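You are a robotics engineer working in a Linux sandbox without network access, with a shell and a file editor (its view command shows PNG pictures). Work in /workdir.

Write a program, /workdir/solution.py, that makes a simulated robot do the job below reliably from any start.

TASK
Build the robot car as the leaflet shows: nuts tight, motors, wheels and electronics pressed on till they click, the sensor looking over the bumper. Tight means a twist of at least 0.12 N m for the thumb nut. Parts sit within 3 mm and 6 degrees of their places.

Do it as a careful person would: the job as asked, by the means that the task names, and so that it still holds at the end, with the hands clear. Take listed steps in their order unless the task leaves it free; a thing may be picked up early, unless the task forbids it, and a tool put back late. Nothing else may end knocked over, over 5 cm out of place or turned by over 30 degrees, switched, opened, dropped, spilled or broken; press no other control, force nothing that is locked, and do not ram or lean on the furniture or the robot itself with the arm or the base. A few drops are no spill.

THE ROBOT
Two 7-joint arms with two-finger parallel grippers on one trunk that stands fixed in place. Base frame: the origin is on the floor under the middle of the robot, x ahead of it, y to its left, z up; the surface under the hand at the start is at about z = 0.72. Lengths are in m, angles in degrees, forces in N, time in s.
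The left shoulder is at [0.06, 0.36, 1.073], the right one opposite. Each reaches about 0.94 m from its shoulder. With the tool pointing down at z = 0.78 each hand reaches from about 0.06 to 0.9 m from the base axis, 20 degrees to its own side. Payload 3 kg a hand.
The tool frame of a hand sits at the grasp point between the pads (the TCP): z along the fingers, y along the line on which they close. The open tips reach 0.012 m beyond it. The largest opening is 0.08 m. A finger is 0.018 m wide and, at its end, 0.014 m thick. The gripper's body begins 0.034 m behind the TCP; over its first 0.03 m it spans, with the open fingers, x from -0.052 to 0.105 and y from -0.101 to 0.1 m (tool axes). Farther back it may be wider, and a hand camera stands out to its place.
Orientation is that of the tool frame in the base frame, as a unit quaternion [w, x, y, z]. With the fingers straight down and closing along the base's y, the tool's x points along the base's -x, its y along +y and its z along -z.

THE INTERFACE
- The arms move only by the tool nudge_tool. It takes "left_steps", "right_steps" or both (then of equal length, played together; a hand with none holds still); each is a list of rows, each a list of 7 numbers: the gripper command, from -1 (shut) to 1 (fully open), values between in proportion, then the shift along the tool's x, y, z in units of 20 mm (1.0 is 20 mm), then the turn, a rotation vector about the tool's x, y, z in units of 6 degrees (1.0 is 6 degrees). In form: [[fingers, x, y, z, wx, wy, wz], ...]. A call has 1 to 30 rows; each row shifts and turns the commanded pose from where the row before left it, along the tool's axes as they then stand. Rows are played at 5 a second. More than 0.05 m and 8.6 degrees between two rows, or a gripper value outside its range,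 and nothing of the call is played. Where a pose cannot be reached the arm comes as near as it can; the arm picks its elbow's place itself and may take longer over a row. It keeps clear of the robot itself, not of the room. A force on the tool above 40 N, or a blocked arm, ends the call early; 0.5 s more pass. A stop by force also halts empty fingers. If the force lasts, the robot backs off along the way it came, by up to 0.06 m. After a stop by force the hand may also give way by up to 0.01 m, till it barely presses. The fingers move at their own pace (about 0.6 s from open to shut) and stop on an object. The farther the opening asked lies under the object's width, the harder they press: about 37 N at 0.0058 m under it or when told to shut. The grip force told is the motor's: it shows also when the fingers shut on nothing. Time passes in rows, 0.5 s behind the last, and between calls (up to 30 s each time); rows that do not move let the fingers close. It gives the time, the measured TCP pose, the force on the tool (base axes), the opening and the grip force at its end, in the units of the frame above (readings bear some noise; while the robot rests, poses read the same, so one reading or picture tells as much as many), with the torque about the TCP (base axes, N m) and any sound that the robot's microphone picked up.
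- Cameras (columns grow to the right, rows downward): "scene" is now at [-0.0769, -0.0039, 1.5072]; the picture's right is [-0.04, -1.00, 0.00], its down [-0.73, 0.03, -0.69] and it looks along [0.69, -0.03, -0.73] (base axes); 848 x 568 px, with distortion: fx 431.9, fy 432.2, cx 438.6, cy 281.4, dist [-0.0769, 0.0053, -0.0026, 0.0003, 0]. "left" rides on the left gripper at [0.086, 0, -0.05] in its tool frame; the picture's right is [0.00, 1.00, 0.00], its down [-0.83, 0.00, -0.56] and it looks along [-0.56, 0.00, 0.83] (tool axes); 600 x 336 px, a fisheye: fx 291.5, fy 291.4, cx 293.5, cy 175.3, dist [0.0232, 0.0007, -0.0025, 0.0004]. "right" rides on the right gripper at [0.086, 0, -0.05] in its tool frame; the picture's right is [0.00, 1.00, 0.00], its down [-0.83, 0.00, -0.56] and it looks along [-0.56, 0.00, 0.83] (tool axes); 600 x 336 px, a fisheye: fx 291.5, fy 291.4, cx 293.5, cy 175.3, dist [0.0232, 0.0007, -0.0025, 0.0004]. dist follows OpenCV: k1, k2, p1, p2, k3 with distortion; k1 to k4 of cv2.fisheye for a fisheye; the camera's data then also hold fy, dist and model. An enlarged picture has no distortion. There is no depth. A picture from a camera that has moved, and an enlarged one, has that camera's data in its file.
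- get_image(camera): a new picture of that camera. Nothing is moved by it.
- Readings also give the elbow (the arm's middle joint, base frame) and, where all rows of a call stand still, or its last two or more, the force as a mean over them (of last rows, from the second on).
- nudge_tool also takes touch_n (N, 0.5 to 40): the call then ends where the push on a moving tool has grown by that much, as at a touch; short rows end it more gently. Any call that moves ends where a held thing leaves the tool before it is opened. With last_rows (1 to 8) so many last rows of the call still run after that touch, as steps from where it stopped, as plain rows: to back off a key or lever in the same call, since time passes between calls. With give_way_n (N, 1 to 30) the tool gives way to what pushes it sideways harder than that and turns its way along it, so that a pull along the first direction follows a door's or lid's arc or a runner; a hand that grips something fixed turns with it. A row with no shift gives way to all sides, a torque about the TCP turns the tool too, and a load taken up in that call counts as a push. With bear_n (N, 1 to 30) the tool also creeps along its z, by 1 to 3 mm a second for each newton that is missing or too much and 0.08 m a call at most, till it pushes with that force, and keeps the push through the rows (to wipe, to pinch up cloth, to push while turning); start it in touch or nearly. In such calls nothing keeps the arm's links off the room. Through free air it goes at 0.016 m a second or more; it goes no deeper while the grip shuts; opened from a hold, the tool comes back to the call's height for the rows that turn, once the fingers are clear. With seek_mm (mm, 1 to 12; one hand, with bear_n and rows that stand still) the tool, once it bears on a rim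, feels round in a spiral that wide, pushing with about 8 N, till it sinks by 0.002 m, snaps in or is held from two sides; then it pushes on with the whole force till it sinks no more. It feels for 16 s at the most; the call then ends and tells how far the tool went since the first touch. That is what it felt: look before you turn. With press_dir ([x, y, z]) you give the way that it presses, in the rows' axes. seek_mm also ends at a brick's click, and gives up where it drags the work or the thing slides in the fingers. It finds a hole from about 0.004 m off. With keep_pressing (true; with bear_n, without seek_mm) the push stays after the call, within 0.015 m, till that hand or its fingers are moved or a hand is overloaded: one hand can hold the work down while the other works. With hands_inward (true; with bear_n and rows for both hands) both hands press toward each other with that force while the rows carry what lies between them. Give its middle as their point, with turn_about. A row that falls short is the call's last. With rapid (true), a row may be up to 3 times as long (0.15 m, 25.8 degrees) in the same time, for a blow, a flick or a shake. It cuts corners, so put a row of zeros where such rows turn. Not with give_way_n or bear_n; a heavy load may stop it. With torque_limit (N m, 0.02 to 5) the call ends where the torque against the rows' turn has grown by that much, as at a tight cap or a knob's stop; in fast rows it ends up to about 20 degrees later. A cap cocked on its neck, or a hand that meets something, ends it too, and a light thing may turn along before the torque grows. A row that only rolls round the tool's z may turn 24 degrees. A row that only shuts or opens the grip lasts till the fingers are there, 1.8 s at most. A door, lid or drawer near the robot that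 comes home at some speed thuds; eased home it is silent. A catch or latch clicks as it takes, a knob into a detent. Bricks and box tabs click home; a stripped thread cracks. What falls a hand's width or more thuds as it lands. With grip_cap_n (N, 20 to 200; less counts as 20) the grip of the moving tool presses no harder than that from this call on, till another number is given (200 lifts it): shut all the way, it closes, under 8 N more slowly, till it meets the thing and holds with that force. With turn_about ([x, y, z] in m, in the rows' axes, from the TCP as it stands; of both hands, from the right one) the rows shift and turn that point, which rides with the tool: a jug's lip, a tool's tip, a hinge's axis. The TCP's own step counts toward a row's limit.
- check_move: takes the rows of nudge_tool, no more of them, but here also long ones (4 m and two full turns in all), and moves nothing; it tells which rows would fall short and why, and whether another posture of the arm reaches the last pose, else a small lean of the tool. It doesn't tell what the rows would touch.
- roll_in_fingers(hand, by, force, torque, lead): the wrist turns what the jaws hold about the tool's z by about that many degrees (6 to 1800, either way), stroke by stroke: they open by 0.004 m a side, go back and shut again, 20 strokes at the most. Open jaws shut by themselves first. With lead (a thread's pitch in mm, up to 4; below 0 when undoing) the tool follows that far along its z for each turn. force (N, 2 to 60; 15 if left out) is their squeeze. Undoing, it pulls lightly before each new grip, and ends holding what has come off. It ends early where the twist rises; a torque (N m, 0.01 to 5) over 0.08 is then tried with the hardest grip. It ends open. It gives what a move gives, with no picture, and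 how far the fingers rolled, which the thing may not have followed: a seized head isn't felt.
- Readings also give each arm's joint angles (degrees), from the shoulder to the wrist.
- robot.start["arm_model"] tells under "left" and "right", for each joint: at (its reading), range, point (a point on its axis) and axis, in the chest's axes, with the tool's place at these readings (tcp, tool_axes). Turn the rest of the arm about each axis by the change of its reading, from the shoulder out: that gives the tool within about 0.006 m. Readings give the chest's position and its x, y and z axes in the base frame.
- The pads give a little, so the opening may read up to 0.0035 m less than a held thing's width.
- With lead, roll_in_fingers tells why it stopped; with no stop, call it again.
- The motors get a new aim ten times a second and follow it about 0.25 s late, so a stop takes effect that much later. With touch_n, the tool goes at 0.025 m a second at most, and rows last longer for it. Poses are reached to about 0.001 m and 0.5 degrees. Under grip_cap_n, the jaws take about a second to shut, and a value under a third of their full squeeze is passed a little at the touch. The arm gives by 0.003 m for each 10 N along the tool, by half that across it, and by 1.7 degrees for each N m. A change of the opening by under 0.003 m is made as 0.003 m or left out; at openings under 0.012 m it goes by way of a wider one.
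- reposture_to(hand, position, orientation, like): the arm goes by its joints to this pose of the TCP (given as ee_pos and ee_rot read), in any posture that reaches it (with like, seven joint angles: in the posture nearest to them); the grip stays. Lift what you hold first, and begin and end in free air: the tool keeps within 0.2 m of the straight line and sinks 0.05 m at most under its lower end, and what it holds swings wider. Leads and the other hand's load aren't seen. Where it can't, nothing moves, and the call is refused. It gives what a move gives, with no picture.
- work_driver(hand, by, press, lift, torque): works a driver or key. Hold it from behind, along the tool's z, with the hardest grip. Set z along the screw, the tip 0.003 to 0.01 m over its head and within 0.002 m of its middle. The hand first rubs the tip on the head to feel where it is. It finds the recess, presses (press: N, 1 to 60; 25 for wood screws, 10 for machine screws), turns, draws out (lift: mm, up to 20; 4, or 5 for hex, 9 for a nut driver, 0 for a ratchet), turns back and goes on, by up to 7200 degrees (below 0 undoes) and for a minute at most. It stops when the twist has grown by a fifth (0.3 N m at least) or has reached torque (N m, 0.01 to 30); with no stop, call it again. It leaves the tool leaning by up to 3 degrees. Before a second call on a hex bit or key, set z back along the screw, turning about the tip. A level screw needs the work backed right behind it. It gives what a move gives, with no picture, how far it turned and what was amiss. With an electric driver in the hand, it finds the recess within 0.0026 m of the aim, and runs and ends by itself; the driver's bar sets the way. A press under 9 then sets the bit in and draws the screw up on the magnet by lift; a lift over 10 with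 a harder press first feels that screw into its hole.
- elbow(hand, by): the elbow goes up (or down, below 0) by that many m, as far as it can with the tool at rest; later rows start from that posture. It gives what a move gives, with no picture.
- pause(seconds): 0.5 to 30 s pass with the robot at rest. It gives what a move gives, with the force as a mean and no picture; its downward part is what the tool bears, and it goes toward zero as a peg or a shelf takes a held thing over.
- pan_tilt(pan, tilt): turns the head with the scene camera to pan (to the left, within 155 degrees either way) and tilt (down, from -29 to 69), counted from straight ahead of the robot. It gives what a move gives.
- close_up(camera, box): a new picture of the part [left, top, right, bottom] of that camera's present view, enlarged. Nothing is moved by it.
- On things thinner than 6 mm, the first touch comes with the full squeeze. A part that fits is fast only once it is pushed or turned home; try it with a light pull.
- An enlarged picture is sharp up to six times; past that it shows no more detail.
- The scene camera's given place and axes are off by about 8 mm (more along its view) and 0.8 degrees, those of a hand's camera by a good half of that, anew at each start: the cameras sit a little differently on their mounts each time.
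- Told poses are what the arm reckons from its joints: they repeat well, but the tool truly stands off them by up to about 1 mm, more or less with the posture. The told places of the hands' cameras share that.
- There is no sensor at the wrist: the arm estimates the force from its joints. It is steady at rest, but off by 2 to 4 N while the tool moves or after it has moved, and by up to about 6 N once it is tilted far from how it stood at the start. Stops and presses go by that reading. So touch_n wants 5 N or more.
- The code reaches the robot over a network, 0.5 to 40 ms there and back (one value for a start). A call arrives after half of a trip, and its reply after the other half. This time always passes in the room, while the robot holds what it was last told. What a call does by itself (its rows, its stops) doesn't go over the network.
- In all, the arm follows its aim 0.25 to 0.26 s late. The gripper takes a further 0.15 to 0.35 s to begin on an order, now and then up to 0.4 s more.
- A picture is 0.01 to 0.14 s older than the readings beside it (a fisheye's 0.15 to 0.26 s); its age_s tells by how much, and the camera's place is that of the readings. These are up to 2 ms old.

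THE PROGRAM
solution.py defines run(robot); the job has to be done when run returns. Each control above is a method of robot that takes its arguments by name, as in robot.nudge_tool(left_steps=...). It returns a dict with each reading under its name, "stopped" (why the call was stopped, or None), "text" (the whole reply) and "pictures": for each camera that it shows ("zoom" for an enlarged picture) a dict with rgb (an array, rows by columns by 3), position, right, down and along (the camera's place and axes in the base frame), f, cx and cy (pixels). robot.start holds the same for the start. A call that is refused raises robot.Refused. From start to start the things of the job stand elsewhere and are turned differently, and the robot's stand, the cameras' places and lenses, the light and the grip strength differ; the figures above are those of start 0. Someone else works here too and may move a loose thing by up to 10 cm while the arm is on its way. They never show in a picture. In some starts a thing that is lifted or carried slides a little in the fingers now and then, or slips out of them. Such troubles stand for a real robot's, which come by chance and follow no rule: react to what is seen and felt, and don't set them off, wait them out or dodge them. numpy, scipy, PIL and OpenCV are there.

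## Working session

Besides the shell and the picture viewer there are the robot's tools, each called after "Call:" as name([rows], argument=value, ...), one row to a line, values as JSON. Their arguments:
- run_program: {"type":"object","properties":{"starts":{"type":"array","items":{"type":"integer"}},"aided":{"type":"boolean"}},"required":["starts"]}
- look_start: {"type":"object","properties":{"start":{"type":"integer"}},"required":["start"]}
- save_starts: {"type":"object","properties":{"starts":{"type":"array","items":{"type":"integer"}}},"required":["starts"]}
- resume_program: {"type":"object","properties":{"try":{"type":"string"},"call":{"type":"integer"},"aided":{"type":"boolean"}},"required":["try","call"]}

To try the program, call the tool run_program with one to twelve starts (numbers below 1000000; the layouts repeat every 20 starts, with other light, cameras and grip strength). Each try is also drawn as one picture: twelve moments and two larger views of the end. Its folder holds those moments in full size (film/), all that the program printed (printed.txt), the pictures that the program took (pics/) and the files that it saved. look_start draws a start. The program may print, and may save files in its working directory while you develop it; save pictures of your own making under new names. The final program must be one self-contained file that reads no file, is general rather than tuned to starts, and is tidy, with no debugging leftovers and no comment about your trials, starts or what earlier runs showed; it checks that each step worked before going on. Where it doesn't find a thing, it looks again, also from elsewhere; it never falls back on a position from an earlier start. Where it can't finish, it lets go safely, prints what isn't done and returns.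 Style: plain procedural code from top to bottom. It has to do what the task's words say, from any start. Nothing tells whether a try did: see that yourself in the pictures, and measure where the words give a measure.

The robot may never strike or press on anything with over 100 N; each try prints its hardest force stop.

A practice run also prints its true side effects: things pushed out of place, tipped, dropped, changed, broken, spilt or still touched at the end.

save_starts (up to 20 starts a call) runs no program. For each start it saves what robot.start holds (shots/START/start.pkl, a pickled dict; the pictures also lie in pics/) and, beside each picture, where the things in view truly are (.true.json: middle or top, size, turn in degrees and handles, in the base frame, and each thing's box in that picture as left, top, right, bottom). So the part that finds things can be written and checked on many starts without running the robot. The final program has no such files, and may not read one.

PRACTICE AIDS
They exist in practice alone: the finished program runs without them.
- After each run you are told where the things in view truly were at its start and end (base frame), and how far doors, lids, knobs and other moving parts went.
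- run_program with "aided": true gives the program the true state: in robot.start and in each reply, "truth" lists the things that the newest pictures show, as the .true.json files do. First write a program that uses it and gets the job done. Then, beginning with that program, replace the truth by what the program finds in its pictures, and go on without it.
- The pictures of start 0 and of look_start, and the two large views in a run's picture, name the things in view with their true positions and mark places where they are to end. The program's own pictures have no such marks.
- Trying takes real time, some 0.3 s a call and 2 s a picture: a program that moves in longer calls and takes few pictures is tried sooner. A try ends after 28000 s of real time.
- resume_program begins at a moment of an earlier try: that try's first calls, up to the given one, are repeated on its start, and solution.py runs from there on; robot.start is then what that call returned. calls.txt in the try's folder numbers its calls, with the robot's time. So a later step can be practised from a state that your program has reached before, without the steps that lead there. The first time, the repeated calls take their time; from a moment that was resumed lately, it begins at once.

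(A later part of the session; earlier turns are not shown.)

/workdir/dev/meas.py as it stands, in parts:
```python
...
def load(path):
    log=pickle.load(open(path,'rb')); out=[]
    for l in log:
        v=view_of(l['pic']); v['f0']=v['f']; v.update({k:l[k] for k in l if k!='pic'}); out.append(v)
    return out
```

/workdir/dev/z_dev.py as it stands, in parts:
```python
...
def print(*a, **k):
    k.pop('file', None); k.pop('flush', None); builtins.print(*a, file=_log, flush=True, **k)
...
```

```bash
cd /workdir; cat src/g_run.py; cat dev/z_dev.py; cat dev/tp.py
```

```text
# ---------------------------------------------------------------- the job

def begin(robot):
    start, cameras = robot.start, HANDS + ("scene",)
    now.update(robot=robot, tool={}, width={}, opening={hand: 80.0 for hand in HANDS}, things=[], holders=[],
               mount={camera: np.eye(4) for camera in cameras}, wide=dict(start["pictures"]), heard="",
               head=start["head pan, tilt"], car=frame((600, 0, TABLE + MAT_OVER_TABLE + PLATE_OVER_MAT)))
    remember(start)
    now["lens"] = {hand: inv(now["tool"][hand]) @ camera_pose(now["wide"][hand]) for hand in HANDS}
    now["shoulder"] = {hand: 1000 * np.add(start["chest position"], start["arm_model"][hand]["point"][0])
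                       for hand in HANDS}


def clear_hands():
    """Puts down what the hands still hold and takes them away."""
    for hand in HANDS:
        thing = held_by(hand)
        if thing is not None:
            end = frame(-UP * SHAPES[thing["kind"]]["points"][:, 2].min())
            spot = next(free_spots(hand, thing, inv(thing["pose"]), thing["width"], lifted(end, 1)), None)
            if spot is None:
                raise Defeat(f"there is no room to put the {thing['kind']} down")
            put_down(hand, thing, spot)
        elif aloft(now["tool"][hand])[2, 3] > now["tool"][hand][2, 3] + 42:
            withdraw(hand)
    for hand in HANDS:
        park(hand)


def do_step(kind, host_kind, seat):
    """One step of the leaflet. After a trouble the part is looked for again and the step begins anew."""
    host, thing = next(thing for thing in now["things"] if thing["kind"] == host_kind), None
    for attempt in range(6):
        try:
            if attempt or not loose(kind):
                clear_hands()
                find_again(kind, thing)
            thing = min(loose(kind), key=lambda thing: norm((pose_of(thing) - pose_of(host) @ seat)[:3, 3]))
            return mount(thing, host, seat)
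        except Trouble as trouble:
            print(f"{kind}: {trouble}")
            if thing is not None and thing["fast"]:
                return None
    raise Defeat(f"the {kind} could not be mounted")


def run(robot):
    begin(robot)
    steps = list(STEPS)
    try:
        calibrate()
        find_parts()
        while steps:
            do_step(*steps[0])
            steps.pop(0)
    except (Trouble, Defeat, robot.Refused) as reason:
        print(f"Stopped: {reason}. Not done: {', '.join(kind for kind, _, _ in steps)}.")
    try:
        clear_hands()
    except (Trouble, Defeat, robot.Refused) as reason:
        print(f"The hands may not be clear: {reason}.")


# ======================================================== development hooks (not in the final program)
import os, pickle, time, traceback
np.set_printoptions(precision=2, suppress=True, linewidth=220)
DEV = dict(t=0, calls=0, views=[], step='cal', n=0)
def v6(M): return np.r_[M[:3, 3], turn_of(M)]
def name_of(shape): return next((k for k, s in SHAPES.items() if s is shape), 'pads')
def short(t):
    for a, b in (("the force on the tool changed by as much as was asked; the commanded pose now lies on the row's line, as far along as the tool got", 'touch'), (' (right hand)', ''), (' (left hand)', '')): t = t.replace(a, b)
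    return t
import builtins
_log = open('log.txt', 'w') if os.path.basename(os.getcwd()) != 'workdir' else None
def print(*a, **k):
    k.pop('file', None); k.pop('flush', None); builtins.print(*a, file=_log, flush=True, **k)
def call(control, **a):
    r = remember(getattr(now['robot'], control)(**a)); DEV['calls'] += 1; DEV['t'] = r.get('t', DEV.get('t')); DEV['truth'] = r.get('truth') or DEV.get('truth')
    opts = {k: v for k, v in a.items() if not k.endswith('_steps') and k not in ('press_dir', 'camera', 'box', 'hand')}
    extra = [l for l in r['text'].split('\n') if not l.startswith(('t:', 'left_', 'right_', 'chest', 'head pan', 'left joints', 'right joints')) and l.strip()] if control not in ('close_up', 'get_image', 'check_move') else []
    h = a.get('hand') or next((k[:-6] for k in a if k.endswith('_steps')), None)
    if h and control != 'check_move' and (extra or r['stopped'] or (opts and VERBOSE) or VERBOSE > 1):
        held = next((t for t in now['things'] if t['on'] == h), None) if 'things' in now else None
        rel = step_between(DEV['goal'], pose_of(held)) if held is not None and 'goal' in DEV else v6(inv(now['car']) @ now['tool'][h])[:3]
        print(f"   #{DEV['calls']} {control[:5]} {opts} {rel} F{np.round(r.get(h + '_mean force', r[h + '_ft_force']), 1)} M{r[h + '_moment']} w{now['width'][h]:.1f} g{r[h + '_grasp_force']}", short(' | '.join(extra))[:CUT], flush=True)
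    return r
_snap = snap
def snap(camera, points, margin=8):
    v = _snap(camera, points, margin); v['tag'] = f"{DEV['calls']:04d}_{camera[0]}"; v['camera'] = camera; v['fits'] = {}
    if camera in HANDS: v['tool'] = now['tool'][camera].copy(); v['width'] = now['width'][camera]
    DEV['views'].append(v); return v
_fit = fit
def fit(views, shape, *a, **k):
    p = _fit(views, shape, *a, **k)
    for v in views: v.get('fits', {})[name_of(shape)] = (shape, p, v['eye'].copy())
    return p
def flush():
    os.makedirs('ov', exist_ok=True); keep = []
    for v in DEV['views']:
        im = (255 * (v['rgb'] / 255.) ** (1 / 1.2)).astype(np.uint8)
        items = [(s, p) for s, p, e in v['fits'].values()]
        if v['camera'] == 'scene' and len(items) > 1: items = [(SHAPES[t['kind']], pose_of(t)) for t in now['things']]; v['blockers'] = []
        for s, p in items:
            for x, y in visible_edges(v, s, p, 5)[1]: cv2.circle(im, (int(x * 8), int(y * 8)), 6, (0, 255, 0), -1, cv2.LINE_AA, 3)
        cv2.imwrite(f"ov/{v['tag']}_{DEV['step']}.jpg", im[..., ::-1], [1, 92])
        keep.append({**{k: v.get(k) for k in ('tag', 'camera', 'told', 'eye', 'f', 'centre', 'rgb', 'tool', 'width')}, 'fits': {k: f[1] for k, f in v['fits'].items()}, 'blockers': [(name_of(s), p, g) for s, p, g in v['blockers']]})
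    if KEEP and keep: pickle.dump(keep, open(f"ov/views_{DEV['step']}_{keep[0]['tag'][:4]}.pkl", 'wb'))
    DEV['views'] = []
def checkpoint(tag):
    flush(); pickle.dump(dict(now={k: v for k, v in now.items() if k != 'robot'}, calls=DEV['calls']), open(f'state_{tag}.pkl', 'wb'))
    print(f"== state {tag} at call {DEV['calls']} t={DEV.get('t')}", flush=True)
def traced(name, after):
    f = globals()[name]
    def g(*a, **k):
        r = f(*a, **k); after(r, *a, **k); return r
    globals()[name] = g
def agr(n, kind, pose):
    for v in DEV['views'][-n:]: v['fits'][kind] = (SHAPES[kind], pose, None)
    return [round(float(agreement(v, SHAPES[kind], pose)), 2) for v in DEV['views'][-n:]]
def lw(g): return f"facing {np.degrees(np.arctan2(-g[0, 1], g[1, 1])):.0f} tilt {180 - lean_of(g):.0f} at {g[:3, 3].round()}"
traced('take', lambda r, h, t, g, w: print('  took', t['kind'], h, lw(g), 'stretch %.0f' % stretch(h, now['tool'][h])))
_measure = measure
def measure(hand, thing, *a, **k):
    before = pose_of(thing); n = len(DEV['views'])
    try: r = _measure(hand, thing, *a, **k)
    except Trouble: print('  measure FAILED', thing['kind'], [round(float(agreement(v, *list(v['fits'].values())[-1][:2])), 2) for v in DEV['views'][n:] if v['fits']]); raise
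    print('  measure', thing['kind'], step_between(before, r), agr(2, thing['kind'], r)); return r
_measure_held = measure_held
def measure_held(hand, thing, *a, **k):
    before = thing['pose']; r = _measure_held(hand, thing, *a, **k); DEV['views'][-1]['held'] = True
    print('  held', thing['kind'], step_between(before, thing['pose']), agr(1, thing['kind'], thing['pose']), 'w%.1f' % now['width'][hand], '' if r else 'NOT SEEN'); return r
def truth_near(point, r=45):
    T = DEV.get('truth') or []
    return [(t['name'], (np.array(t['centre']) * 1000 - point).round().tolist(), t.get('tilt')) for t in T if 'centre' in t and norm(np.array(t['centre']) * 1000 - point) < r]
_find_lying = find_lying
def find_lying(views, kind, point, reach):
    t0 = time.time(); p = _find_lying(views, kind, point, reach)
    if p is None: print('  lying', kind, 'NONE at', apply(inv(now['car']), point).round(), truth_near(point, 70), '%.0fs' % (time.time() - t0))
    else:
        m = apply(p, SHAPES[kind]['middle']); print('  lying', kind, 'at', apply(inv(now['car']), m).round(), 'up', p[2, :3], 'lean %.0f' % lean_of(p), agr(3, kind, p), truth_near(m, 15), '%.0fs' % (time.time() - t0))
    return p
traced('plan_relay', lambda r, t, g: print('  relay', t['kind'], r[0], 'lean %.0f>%.0f' % (lean_of(t['pose']), lean_of(upright(t['kind'], r[3]))), 'tool %.0f>%.0f' % (180 - lean_of(t['pose'] @ r[1]), 180 - lean_of(r[3] @ r[1])), 'w', r[2], 'to', v6(inv(now['car']) @ r[3])[:3].round()))
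traced('feel_plate', lambda r, h, car: print('  feel', h, '%.2f' % r, 'seen %.2f' % car[2, 3]))
_carry = carry
def carry(hand, thing, goal):
    DEV['slip'] = SLIPS.pop(DEV['step'], None) if 'goal' in DEV else None
    try: return _carry(hand, thing, goal)
    finally: DEV['slip'] = None
_play = play
def play(hand, rows, **options):
    if DEV.get('slip') is not None:
        k = int(DEV.pop('slip') * (len(rows) - 3)); w = held_by(hand)['width']
        rows = rows[:k] + [[row(min(w + 6, 80))[0]] + r[1:] for r in rows[k:k + 3]] + [row(min(w + 6, 80))] + [row(0)] * 4
        print('  FORCED SLIP')
    return _play(hand, rows, **options)
SLIPS = {}
_insert = insert
def insert(hand, thing, seat, *a, **k):
    DEV['goal'] = seat
    try: return _insert(hand, thing, seat, *a, **k)
    finally: DEV.pop('goal')
traced('calibrate', lambda r: print('  car', v6(now['car']), *[f"\n  {c} mount {v6(now['mount'][c])}" for c in now['mount']]))
traced('find_parts', lambda r: print('  parts', '; '.join(f"{t['kind']} {v6(inv(now['car']) @ pose_of(t))[[0, 1, 5]].round().astype(int)}" for t in now['things'] if not t['fast'])))
def restore(robot, path):
    S = pickle.load(open(path, 'rb')); now.update(S['now'], robot=robot); DEV['calls'] = S['calls']; remember(robot.start)
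def run(robot):
    try:
        if RESUME: restore(robot, RESUME)
        else:
            begin(robot); calibrate(); find_parts()
        for k in range(FIRST, LAST):
            checkpoint(k); DEV['step'] = k; do_step(*STEPS[k])
            if SKIPNUT and k == 10: break
        checkpoint(LAST)
        if LAST == 19: clear_hands()
        if EXTRA: EXTRA()
    except Exception as e: print(traceback.format_exc()[-900:]); builtins.print('EXCEPTION at step', DEV['step'], e)
    flush()
SKIPNUT = False
RESUME, FIRST, LAST, VERBOSE, KEEP, EXTRA, CUT = None, 0, 19, 1, True, None, 400
exec(open('/workdir/dev/tv.py').read())
now['shoulder']={'left':np.array([60,360,1073.]),'right':np.array([60,-360,1073.])}
LAY=[(531,-60)]*3+[(531,40)]+[(581,-10)]*3+[(581,-160),(631,-60)]+[(631,-110)]*3+[(631,-10),(681,-60),(681,40),(681,-10),(681,-160)]+[(731,-110)]*3
def nm(r):
    h,g,w,goal=r; tilt=np.degrees(np.arcsin(g[2,0])); return f"{h[0]}{np.degrees(np.arctan2(-g[0,1],g[1,1])):.0f}"+(f"/{tilt:.0f}" if abs(tilt)>1 else '')
def setup(c):
    C=frame((*c,768)); now['car']=C
    now['things']=[dict(kind='chassis',pose=C,on=None,fast=True)]+[dict(kind=k,pose=p,on=None,fast=False) for k,p in kit(C[:3,3])]
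    now['holders']=[(SHAPES[PARTS[t['kind']]['holder']],t['pose']) for t in now['things'] if 'holder' in PARTS[t['kind']]]
def upto(k):
    for i,(kind,hk,seat) in enumerate(STEPS):
        host=next(t for t in now['things'] if t['kind']==hk)
        th=min(loose(kind),key=lambda t:norm((pose_of(t)-pose_of(host)@seat)[:3,3]))
        if i==k: return th,pose_of(host)@seat
        th.update(on=host,pose=seat,fast=True)
def route(th,goal):
    s=''
    for _ in range(5):
        r=plan(th,th['pose'],goal)
        if r: return s+nm(r)
        try: h,g,w,spot=plan_relay(th,goal)
        except Trouble: return s+'NONE'
        sp=upright(th['kind'],spot); P=apply(spot,SHAPES[th['kind']]['points'])
        s+=f"RELAY({h[0]} lean{lean_of(th['pose']):.0f}>{lean_of(sp):.0f} tool{180-lean_of(th['pose']@g):.0f}>{180-lean_of(spot@g):.0f} fall{P[:,2].min()-mat_height():.0f} at{v6(inv(now['car'])@spot)[:2].round().astype(int)}) "
        if lean_of(sp)<25 or 65<lean_of(sp)<115: ax=np.cross(sp[:3,2],UP); sp=stepped(sp,np.r_[0,0,0,ax/(norm(ax)+1e-9)*(lean_of(sp)-90*(lean_of(sp)>45))])
        th['pose']=lifted(sp,mat_height()-apply(sp,SHAPES[th['kind']]['points'])[:,2].min())
    return s+'LOOP'
if __name__=='__main__':
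  for c in sorted(set(LAY)):
    t0=time.time(); s=str(c)
    for k in range(19):
        setup(c); th,goal=upto(k); s+=f" {th['kind'][:3]}:"+route(th,goal)
    print(s,f'{time.time()-t0:.0f}s',flush=True)
```

```bash
cd /workdir; grep -l -E "not where|FAILED|slipped" runs/*/log.txt runs/*/printed.txt 2>/dev/null; for f in $(grep -l -E "not where|FAILED|slipped" runs/*/log.txt); do echo == $f; grep -n -E "not where|FAILED|slipped" $f | cut -c1-160 | head -5; done; ls runs; ls runs/029_start71 | head -30
```

```text
runs/012_start8/log.txt
runs/013_start8/log.txt
runs/027_start67/log.txt
runs/011_start8/printed.txt
== runs/012_start8/log.txt
4:  measure FAILED blue motor [0.73, 0.0]
5:the blue motor is not where it was; looking again
== runs/013_start8/log.txt
4:  measure FAILED blue motor [0.74, 0.0]
5:the blue motor is not where it was; looking again
38:  measure FAILED wheel [0.37, 0.1]
39:the wheel is not where it was; looking again
== runs/027_start67/log.txt
117:the spacer slipped out of the fingers; looking again
002_start1
003_start8
004_start8
005_start8
006_start8
007_start8
008_start12
008_start16
008_start26
008_start35
008_start38
008_start4
008_start7
008_start9
009_start22
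009_start39
009_start44
009_start46
009_start48
009_start57
010_start8
011_start8
012_start8
013_start8
014_start8
015_start8
016_start8
017_start8
018_start8
019_start8
020_start8
021_start8
022_start8
023_start8
024_start8
025_start8
026_start8
027_start64
027_start67
027_start69
027_start70
028_start64
029_start71
029_start72
calls.txt
film
film.png
log.txt
ov
pics
printed.txt
solution.py
state_0.pkl
state_d0.pkl
state_d1.pkl
state_d2.pkl
state_d3.pkl
state_d4.pkl
state_d5.pkl
```

```bash
cd /workdir; cat dev/x_drop2.py; cat dev/tv.py; python -c "
import json;d=json.load(open('start0/pics/000_scene.true.json'))
for t in (d if isinstance(d,list) else d.get('things',d)): print(json.dumps(t)[:260])
" 2>/dev/null | head -50; ls shots | head -30
```

```text
def probe():
    import re
    for hand in ('left',):
      for (x, y) in ((-160, 130), (60, 180), (-140, 260)):
        out = []
        for heading in range(0, 360, 45):
            for tilt in (50, -30):
                T = frame(apply(now['car'], (x, y, -10)), UP * heading) @ DOWN @ about('y', tilt)
                if not reachable(hand, T): continue
                poses = [now['tool'][hand]] + line(hand, now['tool'][hand], T, 45)[1::2] + [T]
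                r = now['robot'].check_move(**{hand + '_steps': [row(40, step_between(np.eye(4), inv(a) @ b)) for a, b in zip(poses, poses[1:])]})
                DEV['calls'] += 1
                if 'first' not in DEV: DEV['first'] = 1; print({k: v for k, v in r.items() if k != 'truth'})
                print('probe', x, y, heading, tilt, 'cam up' if T[2, 0] > 0 else 'cam down', 'z', T[:3, 2].round(1), 'st %.0f' % stretch(hand, T), r['text'][:160].replace('\n', '|'))
def drops():
    for n, (kind, near, to, turn, h) in enumerate(CASES):
        try:
            th = min(loose(kind), key=lambda t: norm(apply(inv(now['car']), pose_of(t)[:3, 3])[:2] - near)); checkpoint(f'd{n}'); DEV['step'] = f'd{n}'
            sh = SHAPES[kind]
            goal = frame(turn=turn) @ placed(pose_of(th), 0); goal = placed(goal, apply(now['car'], (*to, 0)) - apply(goal, sh['middle']))
            goal = lifted(goal, mat_height() + h - apply(goal, sh['points'])[:, 2].min())
            opts = []
            for hand in HANDS:
                for g in PARTS[kind]['grips']:
                    for tilt in range(-30, 31, 10):
                        G = grip_pose(g, tilt); T = goal @ G
                        c = strain(hand, pose_of(th) @ G) + strain(hand, T) + 100 * (1 + T[2, 2]) + 0.2 * abs(tilt)
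                        if c < np.inf: opts.append((c, hand, G, g[3]))
            hand, G, w = next(o[1:] for o in sorted(opts, key=lambda o: o[0]) if has_room(th, pose_of(th), o[2], o[3] + 10) and has_room(th, goal, o[2], o[3] + 10))
            take(hand, th, G, w); carry(hand, th, goal); let_go(hand, th); print('dropped', kind)
            k = next(i for i, s in enumerate(STEPS) if s[0] == kind)
            seat = now['car'] @ {'wheel': STEPS[0][2] @ STEPS[2][2], 'servo': STEPS[10][2] @ STEPS[15][2], 'sensor': STEPS[10][2] @ STEPS[15][2] @ STEPS[18][2], 'board': STEPS[10][2] @ STEPS[16][2], 'shield': STEPS[10][2] @ STEPS[16][2] @ STEPS[17][2]}.get(kind, STEPS[k][2])
            for attempt in range(3):
                try:
                    clear_hands(); before = loose(kind); find_again(kind, th); th = now['things'][-1]
                    for _ in range(4):
                        if plan(th, th['pose'], seat): break
                        relay(th, seat)
                    print('CASE', kind, 'ends with lean %.0f' % lean_of(th['pose'])); break
                except Trouble as t: print('TROUBLE', t)
        except Exception as e:
            print('case failed', kind, traceback.format_exc()[-400:]); clear_hands()
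    overview()
CASES = [('spacer', (-99, 130), (-130, 130), (0, 60, 0), 30), ('nut', (-145, 78), (-165, 80), (0, 70, 0), 30), ('servo', (-81, 285), (-130, 275), (65, 0, 0), 30),
 ('blue motor', (81, -185), (70, -140), (65, 0, 0), 36), ('wheel', (80, 268), (60, 115), (65, 0, 0), 30), ('sensor', (-86, 231), (-80, 245), (50, 0, 0), 30)]
import os; os.environ['OMP_NUM_THREADS']='1'; os.environ['OPENBLAS_NUM_THREADS']='1'
import glob,pickle,time,sys,re
for f in sorted(glob.glob('/workdir/src/[a-y]_*.py')): exec(compile(open(f).read(),f,'exec'))
np.set_printoptions(precision=2,suppress=True,linewidth=200)
def v6(M): return np.r_[M[:3,3],turn_of(M)]
def draw(v,items,gain=1.2,gap=4):
    im=(255*(v['rgb']/255.)**(1/gain)).astype(np.uint8)
    for k,(sh,p) in enumerate(items):
        for x,y in visible_edges(v,SHAPES[sh] if isinstance(sh,str) else sh,p,gap)[1]:
            cv2.circle(im,(int(round(x*8)),int(round(y*8))),6,((0,255,0),(255,0,255),(255,255,0),(0,255,255))[k%4],-1,cv2.LINE_AA,3)
    return im
def save(ims,path,cols=3,scale=1):
    ims=[cv2.resize(i,None,fx=scale,fy=scale,interpolation=cv2.INTER_AREA) for i in ims]
    H=max(i.shape[0] for i in ims);W=max(i.shape[1] for i in ims)
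    o=np.zeros((H*((len(ims)+cols-1)//cols),W*min(cols,len(ims)),3),np.uint8)
    for k,i in enumerate(ims): o[(k//cols)*H:(k//cols)*H+i.shape[0],(k%cols)*W:(k%cols)*W+i.shape[1]]=i
    cv2.imwrite(path,o[...,::-1])
KIT=[('wheel',(611,208,773),0),('wheel',(611,-328,773),180),('red motor',(612,125,740),0),('blue motor',(612,-245,740),0),('battery',(522,195,740),0),('servo',(448.4,225,740),0),('sensor',(444.7,172,740),90),('bumper',(377,165,740),0),
 ('spacer',(522,115,740),0),('spacer',(492,70,740),0),('spacer',(462,115,740),0),('spacer',(432,70,740),0),('nut',(385,18,740),0),('nut',(385,-34,740),0),('nut',(385,-86,740),0),('nut',(385,-138,740),0),('deck',(445,-328,740),0),('board',(502,-230,747.4),0),('shield',(402,-230,740),0)]
def kit(C): return [(k,frame(np.array(p)-(531,-60,768)+C,(0,0,a))) for k,p,a in KIT]
def sil(v,sh,p):
    m=np.zeros(v['rgb'].shape[:2],np.uint8)
    for c in sh['corners']: cv2.fillConvexPoly(m,cv2.convexHull(np.round(project(v,apply(p,c))).astype(np.int32)),1)
    return m>0
def load_views(pattern):
    out=[]
    for f in sorted(glob.glob(pattern)):
        for l in pickle.load(open(f,'rb')):
            v=view_of(dict(rgb=l['rgb'],f=l['f'],cx=l['centre'][0],cy=l['centre'][1]),l['told'],np.eye(4))
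            v.update(eye=l['eye'],tag=l['tag'],tool=l['tool'],width=l['width'],fits=l['fits'],camera=l['camera'],file=f,blockers=[(SHAPES[k],p,g) for k,p,g in l['blockers']]); out.append(v)
    return out
def tune(make,params,groups,spread=(3,3,3,2,2,2),steps=(.4,.2,.1)):
    """groups: list of [views,pose]; coordinate descent on edge residuals"""
    def cost(p):
        sh=make(**p); c=0
        for g in groups:
            pose=fit(g[0],sh,g[1],spread,.6,g[1])
            for v in g[0]:
                _,px,n=visible_edges(v,sh,pose); ps=pixel_size(v,sh,pose); o,s=nearest_edges(v['image'],px,n,max(1/ps,2))
                c-=np.mean(s/(s+8)*np.exp(-.5*(o*ps/.25)**2))
        return c/sum(len(g[0]) for g in groups)
    best=cost(params); print(round(best,3))
    for st in steps:
        for k in params:
            for d in (st,-st):
                while True:
                    q=dict(params,**{k:params[k]+d}); c=cost(q)
                    if c>=best-1e-4: break
                    best,params=c,q
        for g in groups: g[1]=fit(g[0],make(**params),g[1],spread,1,g[1])
        print(round(best,3),{k:round(x,2) for k,x in params.items()},flush=True)
    return params
0
1
10
11
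12
13
14
15
16
17
18
19
2
3
4
5
6
7
8
9
```

```bash
cd /workdir; cp -r src /tmp/src_v3; grep -n 'now\["car"\]\|MAT\b\|MAT\[\|PLATE_OVER_MAT\|CLEARANCE\|LEAFLET' src/*.py | cut -c1-190; ls runs/029_start71/ov | head -30; cat runs/029_start71/calls.txt | head -12
```

```text
src/a_shapes.py:20:MAT = (-205, 125, -310, 310)  # its edges in the chassis' x and y
src/a_shapes.py:21:LEAFLET_FOOT = 156.0  # the least x of the leaflet, which leans back behind the mat
src/a_shapes.py:22:LEAFLET_SLOPE = 0.42
src/a_shapes.py:24:PLATE_OVER_MAT = 28.0
src/a_shapes.py:27:CLEARANCE = 98.0  # the height over the chassis at which the fingertips travel
src/c_robot.py:132:    return lifted(tool, max(now["car"][2, 3] + CLEARANCE - apply(tool, hand_points(80))[:, 2].min(), 0))
src/d_find.py:72:            middle = frame(ray_point(whole, spot, now["car"][2, 3]))
src/d_find.py:83:    shape, side, car, sightings = SHAPES["chassis"], SIDE[hand], now["car"], []
src/d_find.py:119:    now["car"] = seen
src/d_find.py:122:        cars[hand] = now["car"] = calibrate_hand(hand)
src/d_find.py:124:    now["car"] = levelled(mean, mean[2, 3])
src/d_find.py:125:    now["mount"]["scene"] = fit_mount([(view, seen)], now["car"], [0.01] * 6, (10, 10, 20, 1, 1, 1))[1]
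src/d_find.py:126:    now["things"].append(dict(kind="chassis", pose=now["car"], on=None, fast=True))
src/d_find.py:130:    return now["car"][2, 3] - PLATE_OVER_MAT
src/d_find.py:135:    x, y, _ = apply(inv(now["car"]), points).T
src/d_find.py:136:    beside = np.max([MAT[0] - x, x - MAT[1], MAT[2] - y, y - MAT[3]], axis=0) > margin
src/d_find.py:144:    return [snap("scene", apply(now["car"], box(-230, 130, -30 * side, 350 * side, -30, 20)), 0) for side in (1, -1)]
src/d_find.py:151:    local = inv(now["car"]) @ pose
src/d_find.py:162:    region = level(outline(MAT[0] - margin, MAT[1] + 10, MAT[2] - margin, MAT[3] + margin), height - PLATE_OVER_MAT)
src/d_find.py:163:    cv2.fillConvexPoly(free, project(view, apply(now["car"], region)).astype(np.int32), 1)
src/d_find.py:168:    spots = colour_spots(mask, shape["radius"] / pixel_size(view, SHAPES["chassis"], now["car"]), 6)
src/d_find.py:233:    x, y, _ = apply(inv(now["car"]), point)
src/d_find.py:234:    spot = apply(now["car"], (min(x, MAT[1] - 20), y, max(80 + reach / 2, CLEARANCE + 12)))
src/e_plan.py:26:    x, _, z = apply(inv(now["car"]), points).T
src/e_plan.py:27:    leaflet = LEAFLET_FOOT + LEAFLET_SLOPE * (z + PLATE_OVER_MAT + MAT_OVER_TABLE)
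src/e_plan.py:145:    xs, ys = (np.arange(low + 40, high - 39, step) for low, high in (MAT[:2], MAT[2:]))
src/e_plan.py:146:    return apply(now["car"], level(list(itertools.product(xs, ys)), -PLATE_OVER_MAT))
src/e_plan.py:151:    return np.clip((points[..., :2] - now["car"][:2, 3]) / 3 + 160.5, 0, 319).astype(np.int32)
src/e_plan.py:159:    heights = 1 - patch(apply(now["car"], level(outline(*MAT), 0)))
src/g_run.py:9:               head=start["head pan, tilt"], car=frame((600, 0, TABLE + MAT_OVER_TABLE + PLATE_OVER_MAT)))
0004_s_cal.jpg
0006_l_cal.jpg
0008_l_cal.jpg
0010_l_cal.jpg
0012_l_cal.jpg
0014_l_cal.jpg
0016_l_cal.jpg
0018_l_cal.jpg
0025_r_cal.jpg
0027_r_cal.jpg
0029_r_cal.jpg
0031_r_cal.jpg
0033_r_cal.jpg
0035_r_cal.jpg
0037_r_cal.jpg
0043_s_cal.jpg
0044_s_cal.jpg
0084_l_d0.jpg
0086_l_d0.jpg
0089_l_d0.jpg
0094_s_d0.jpg
0095_s_d0.jpg
0097_l_d0.jpg
0099_l_d0.jpg
0101_l_d0.jpg
0103_l_d0.jpg
0105_l_d0.jpg
0109_l_d0.jpg
0111_l_d0.jpg
0116_l_d0.jpg
1 2.8 s nudge_tool
2 5.3 s nudge_tool
3 5.3 s get_image
4 5.4 s close_up
5 12.4 s nudge_tool
6 12.4 s close_up
7 15.5 s nudge_tool
8 15.5 s close_up
9 19.9 s nudge_tool
10 19.9 s close_up
11 24.4 s nudge_tool
12 24.4 s close_up
```

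View /workdir/start0/pics/000_scene.png

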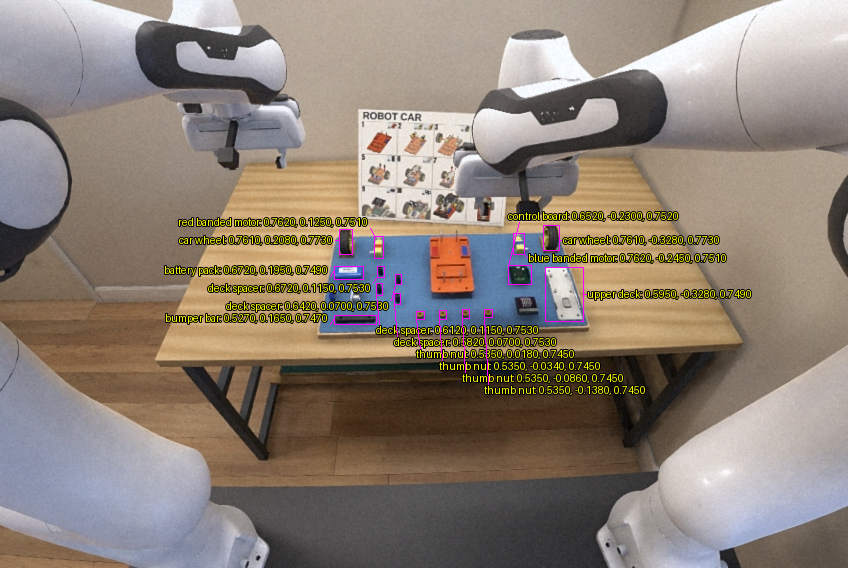

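```bash
cd /workdir; sed -n 1,12p runs/013_start8/log.txt | cut -c1-330; echo ...; sed -n 34,50p runs/013_start8/log.txt | cut -c1-330; cat runs/013_start8/printed.txt | head; python - <<'E'
import json
d=json.load(open('/workdir/shots/0/pics/000_scene.true.json'))
print(type(d), d.keys() if isinstance(d,dict) else len(d))
T=d if isinstance(d,list) else d[list(d)[0]]
for t in T[:30]: print(json.dumps(t)[:230])
E
```

```text
== state 1 at call 68 t=None
  plan blue motor right grip [ 0.1   0.   20.34 -7.85  7.85 89.75] seat yaw 0 stretch 496 516
  measure chassis [ 0.56  0.8  -0.45  0.33  0.05  0.  ] [0.75, 0.68]
  measure FAILED blue motor [0.74, 0.0]
the blue motor is not where it was; looking again
  parts deck [ -86 -268    0]; wheel [ 80 268   0]; wheel [  80 -268 -180]; battery [ -9 255   0]; board [ -29 -170    0]; shield [-129 -170    0]; bumper [-154  225    0]; blue motor [ 99 -90  18]; servo [-81 285   1]; sensor [-87 232  90]; spacer [ -9 175   0]; spacer [-39 130   0]; spacer [-69 175   0]; spacer [-99 130   0]; 
  plan blue motor right grip [ 0.1  0.  19.   0.  -0.  90. ] seat yaw 0 stretch 531 500
  measure chassis [ 0.48  0.59  0.08  0.04  0.01 -0.  ] [0.69, 0.62]
  measure blue motor [ 0.02  0.18  1.7  -0.04 -0.16 -0.02] [0.68, 0.66]
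   #88 nudge {'touch_n': 9} [ 98.97 -89.56  -7.26] F[-0.8  0.7  3.3] M[-0.11, -0.21, 0.05] w70.8 g0.1 
  held blue motor [ 0.25 -0.79  0.99 -0.1   0.65  0.32] [0.6] w60.9
  held blue motor [-0.42  0.23  0.44  0.16 -0.21  0.16] [0.58] w60.9
...
  held wheel [ 0.27  0.05 -0.04  0.09 -0.36 -0.36] [0.63] w64.6
   #157 nudge {'touch_n': 8} [ 2.26 -1.97  0.19  0.04  0.01  0.02] F[ 3.3 -1.7  1.1] M[0.05, -0.28, -0.1] w64.6 g21.0 stopped in row 8: touch
   #158 nudge {'bear_n': 15} [2.76 4.03 0.48 0.04 0.01 0.02] F[  6.  -10.7   3.9] M[0.08, -0.16, 0.22] w64.6 g20.9 
   #159 nudge {'bear_n': 28} [ 3.14  5.68  0.39 -0.52  0.25 -0.24] F[  1.3 -25.8   8.1] M[-0.26, -0.24, 0.21] w64.7 g21.1 heard: snap
  measure FAILED wheel [0.37, 0.1]
the wheel is not where it was; looking again
  parts deck [ -86 -268    0]; battery [ -9 255   0]; board [ -29 -169    0]; shield [-129 -170    0]; bumper [-154  225    0]; servo [-81 285   1]; sensor [-87 232  90]; spacer [ -9 175   0]; spacer [-39 130   0]; spacer [-69 175   0]; spacer [-99 130   0]; nut [-146  -26    0]; nut [-146   78    0]; nut [-145   26    0]; nut [
no wheel was found; looking again
  parts deck [ -86 -268    0]; battery [ -9 255   0]; board [ -29 -170    0]; shield [-129 -170    0]; bumper [-154  225    0]; servo [-81 285   1]; sensor [-87 232  90]; spacer [ -9 175   0]; spacer [-39 130   0]; spacer [-69 175   0]; spacer [-99 130   0]; nut [-146  -26    0]; nut [-146  -78    0]; nut [-146   78    0]; nut [
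no wheel was found; looking again
  parts deck [ -86 -268    0]; battery [ -9 255   0]; board [ -29 -170    0]; shield [-129 -170    0]; bumper [-154  225    0]; servo [-81 285   1]; sensor [-87 232  90]; spacer [ -9 175   0]; spacer [-39 130   0]; spacer [-69 175   0]; spacer [-99 130   0]; nut [-146  -26    0]; nut [-145   26    0]; nut [-146  -78    0]; nut [
Traceback (most recent call last):
  File "solution.py", line 1114, in run
    checkpoint(k); DEV['step'] = k; do_step(*STEPS[k])
                                    ~~~~~~~^^^^^^^^^^^
  File "solution.py", line 1023, in do_step
    raise Trouble(f"the {kind} is not on the car")
EXCEPTION at step 3
<class 'dict'> dict_keys(['time_s', 'things'])Traceback (most recent call last):
  File "<stdin>", line 5, in <module>
TypeError: 'float' object is not subscriptable
```

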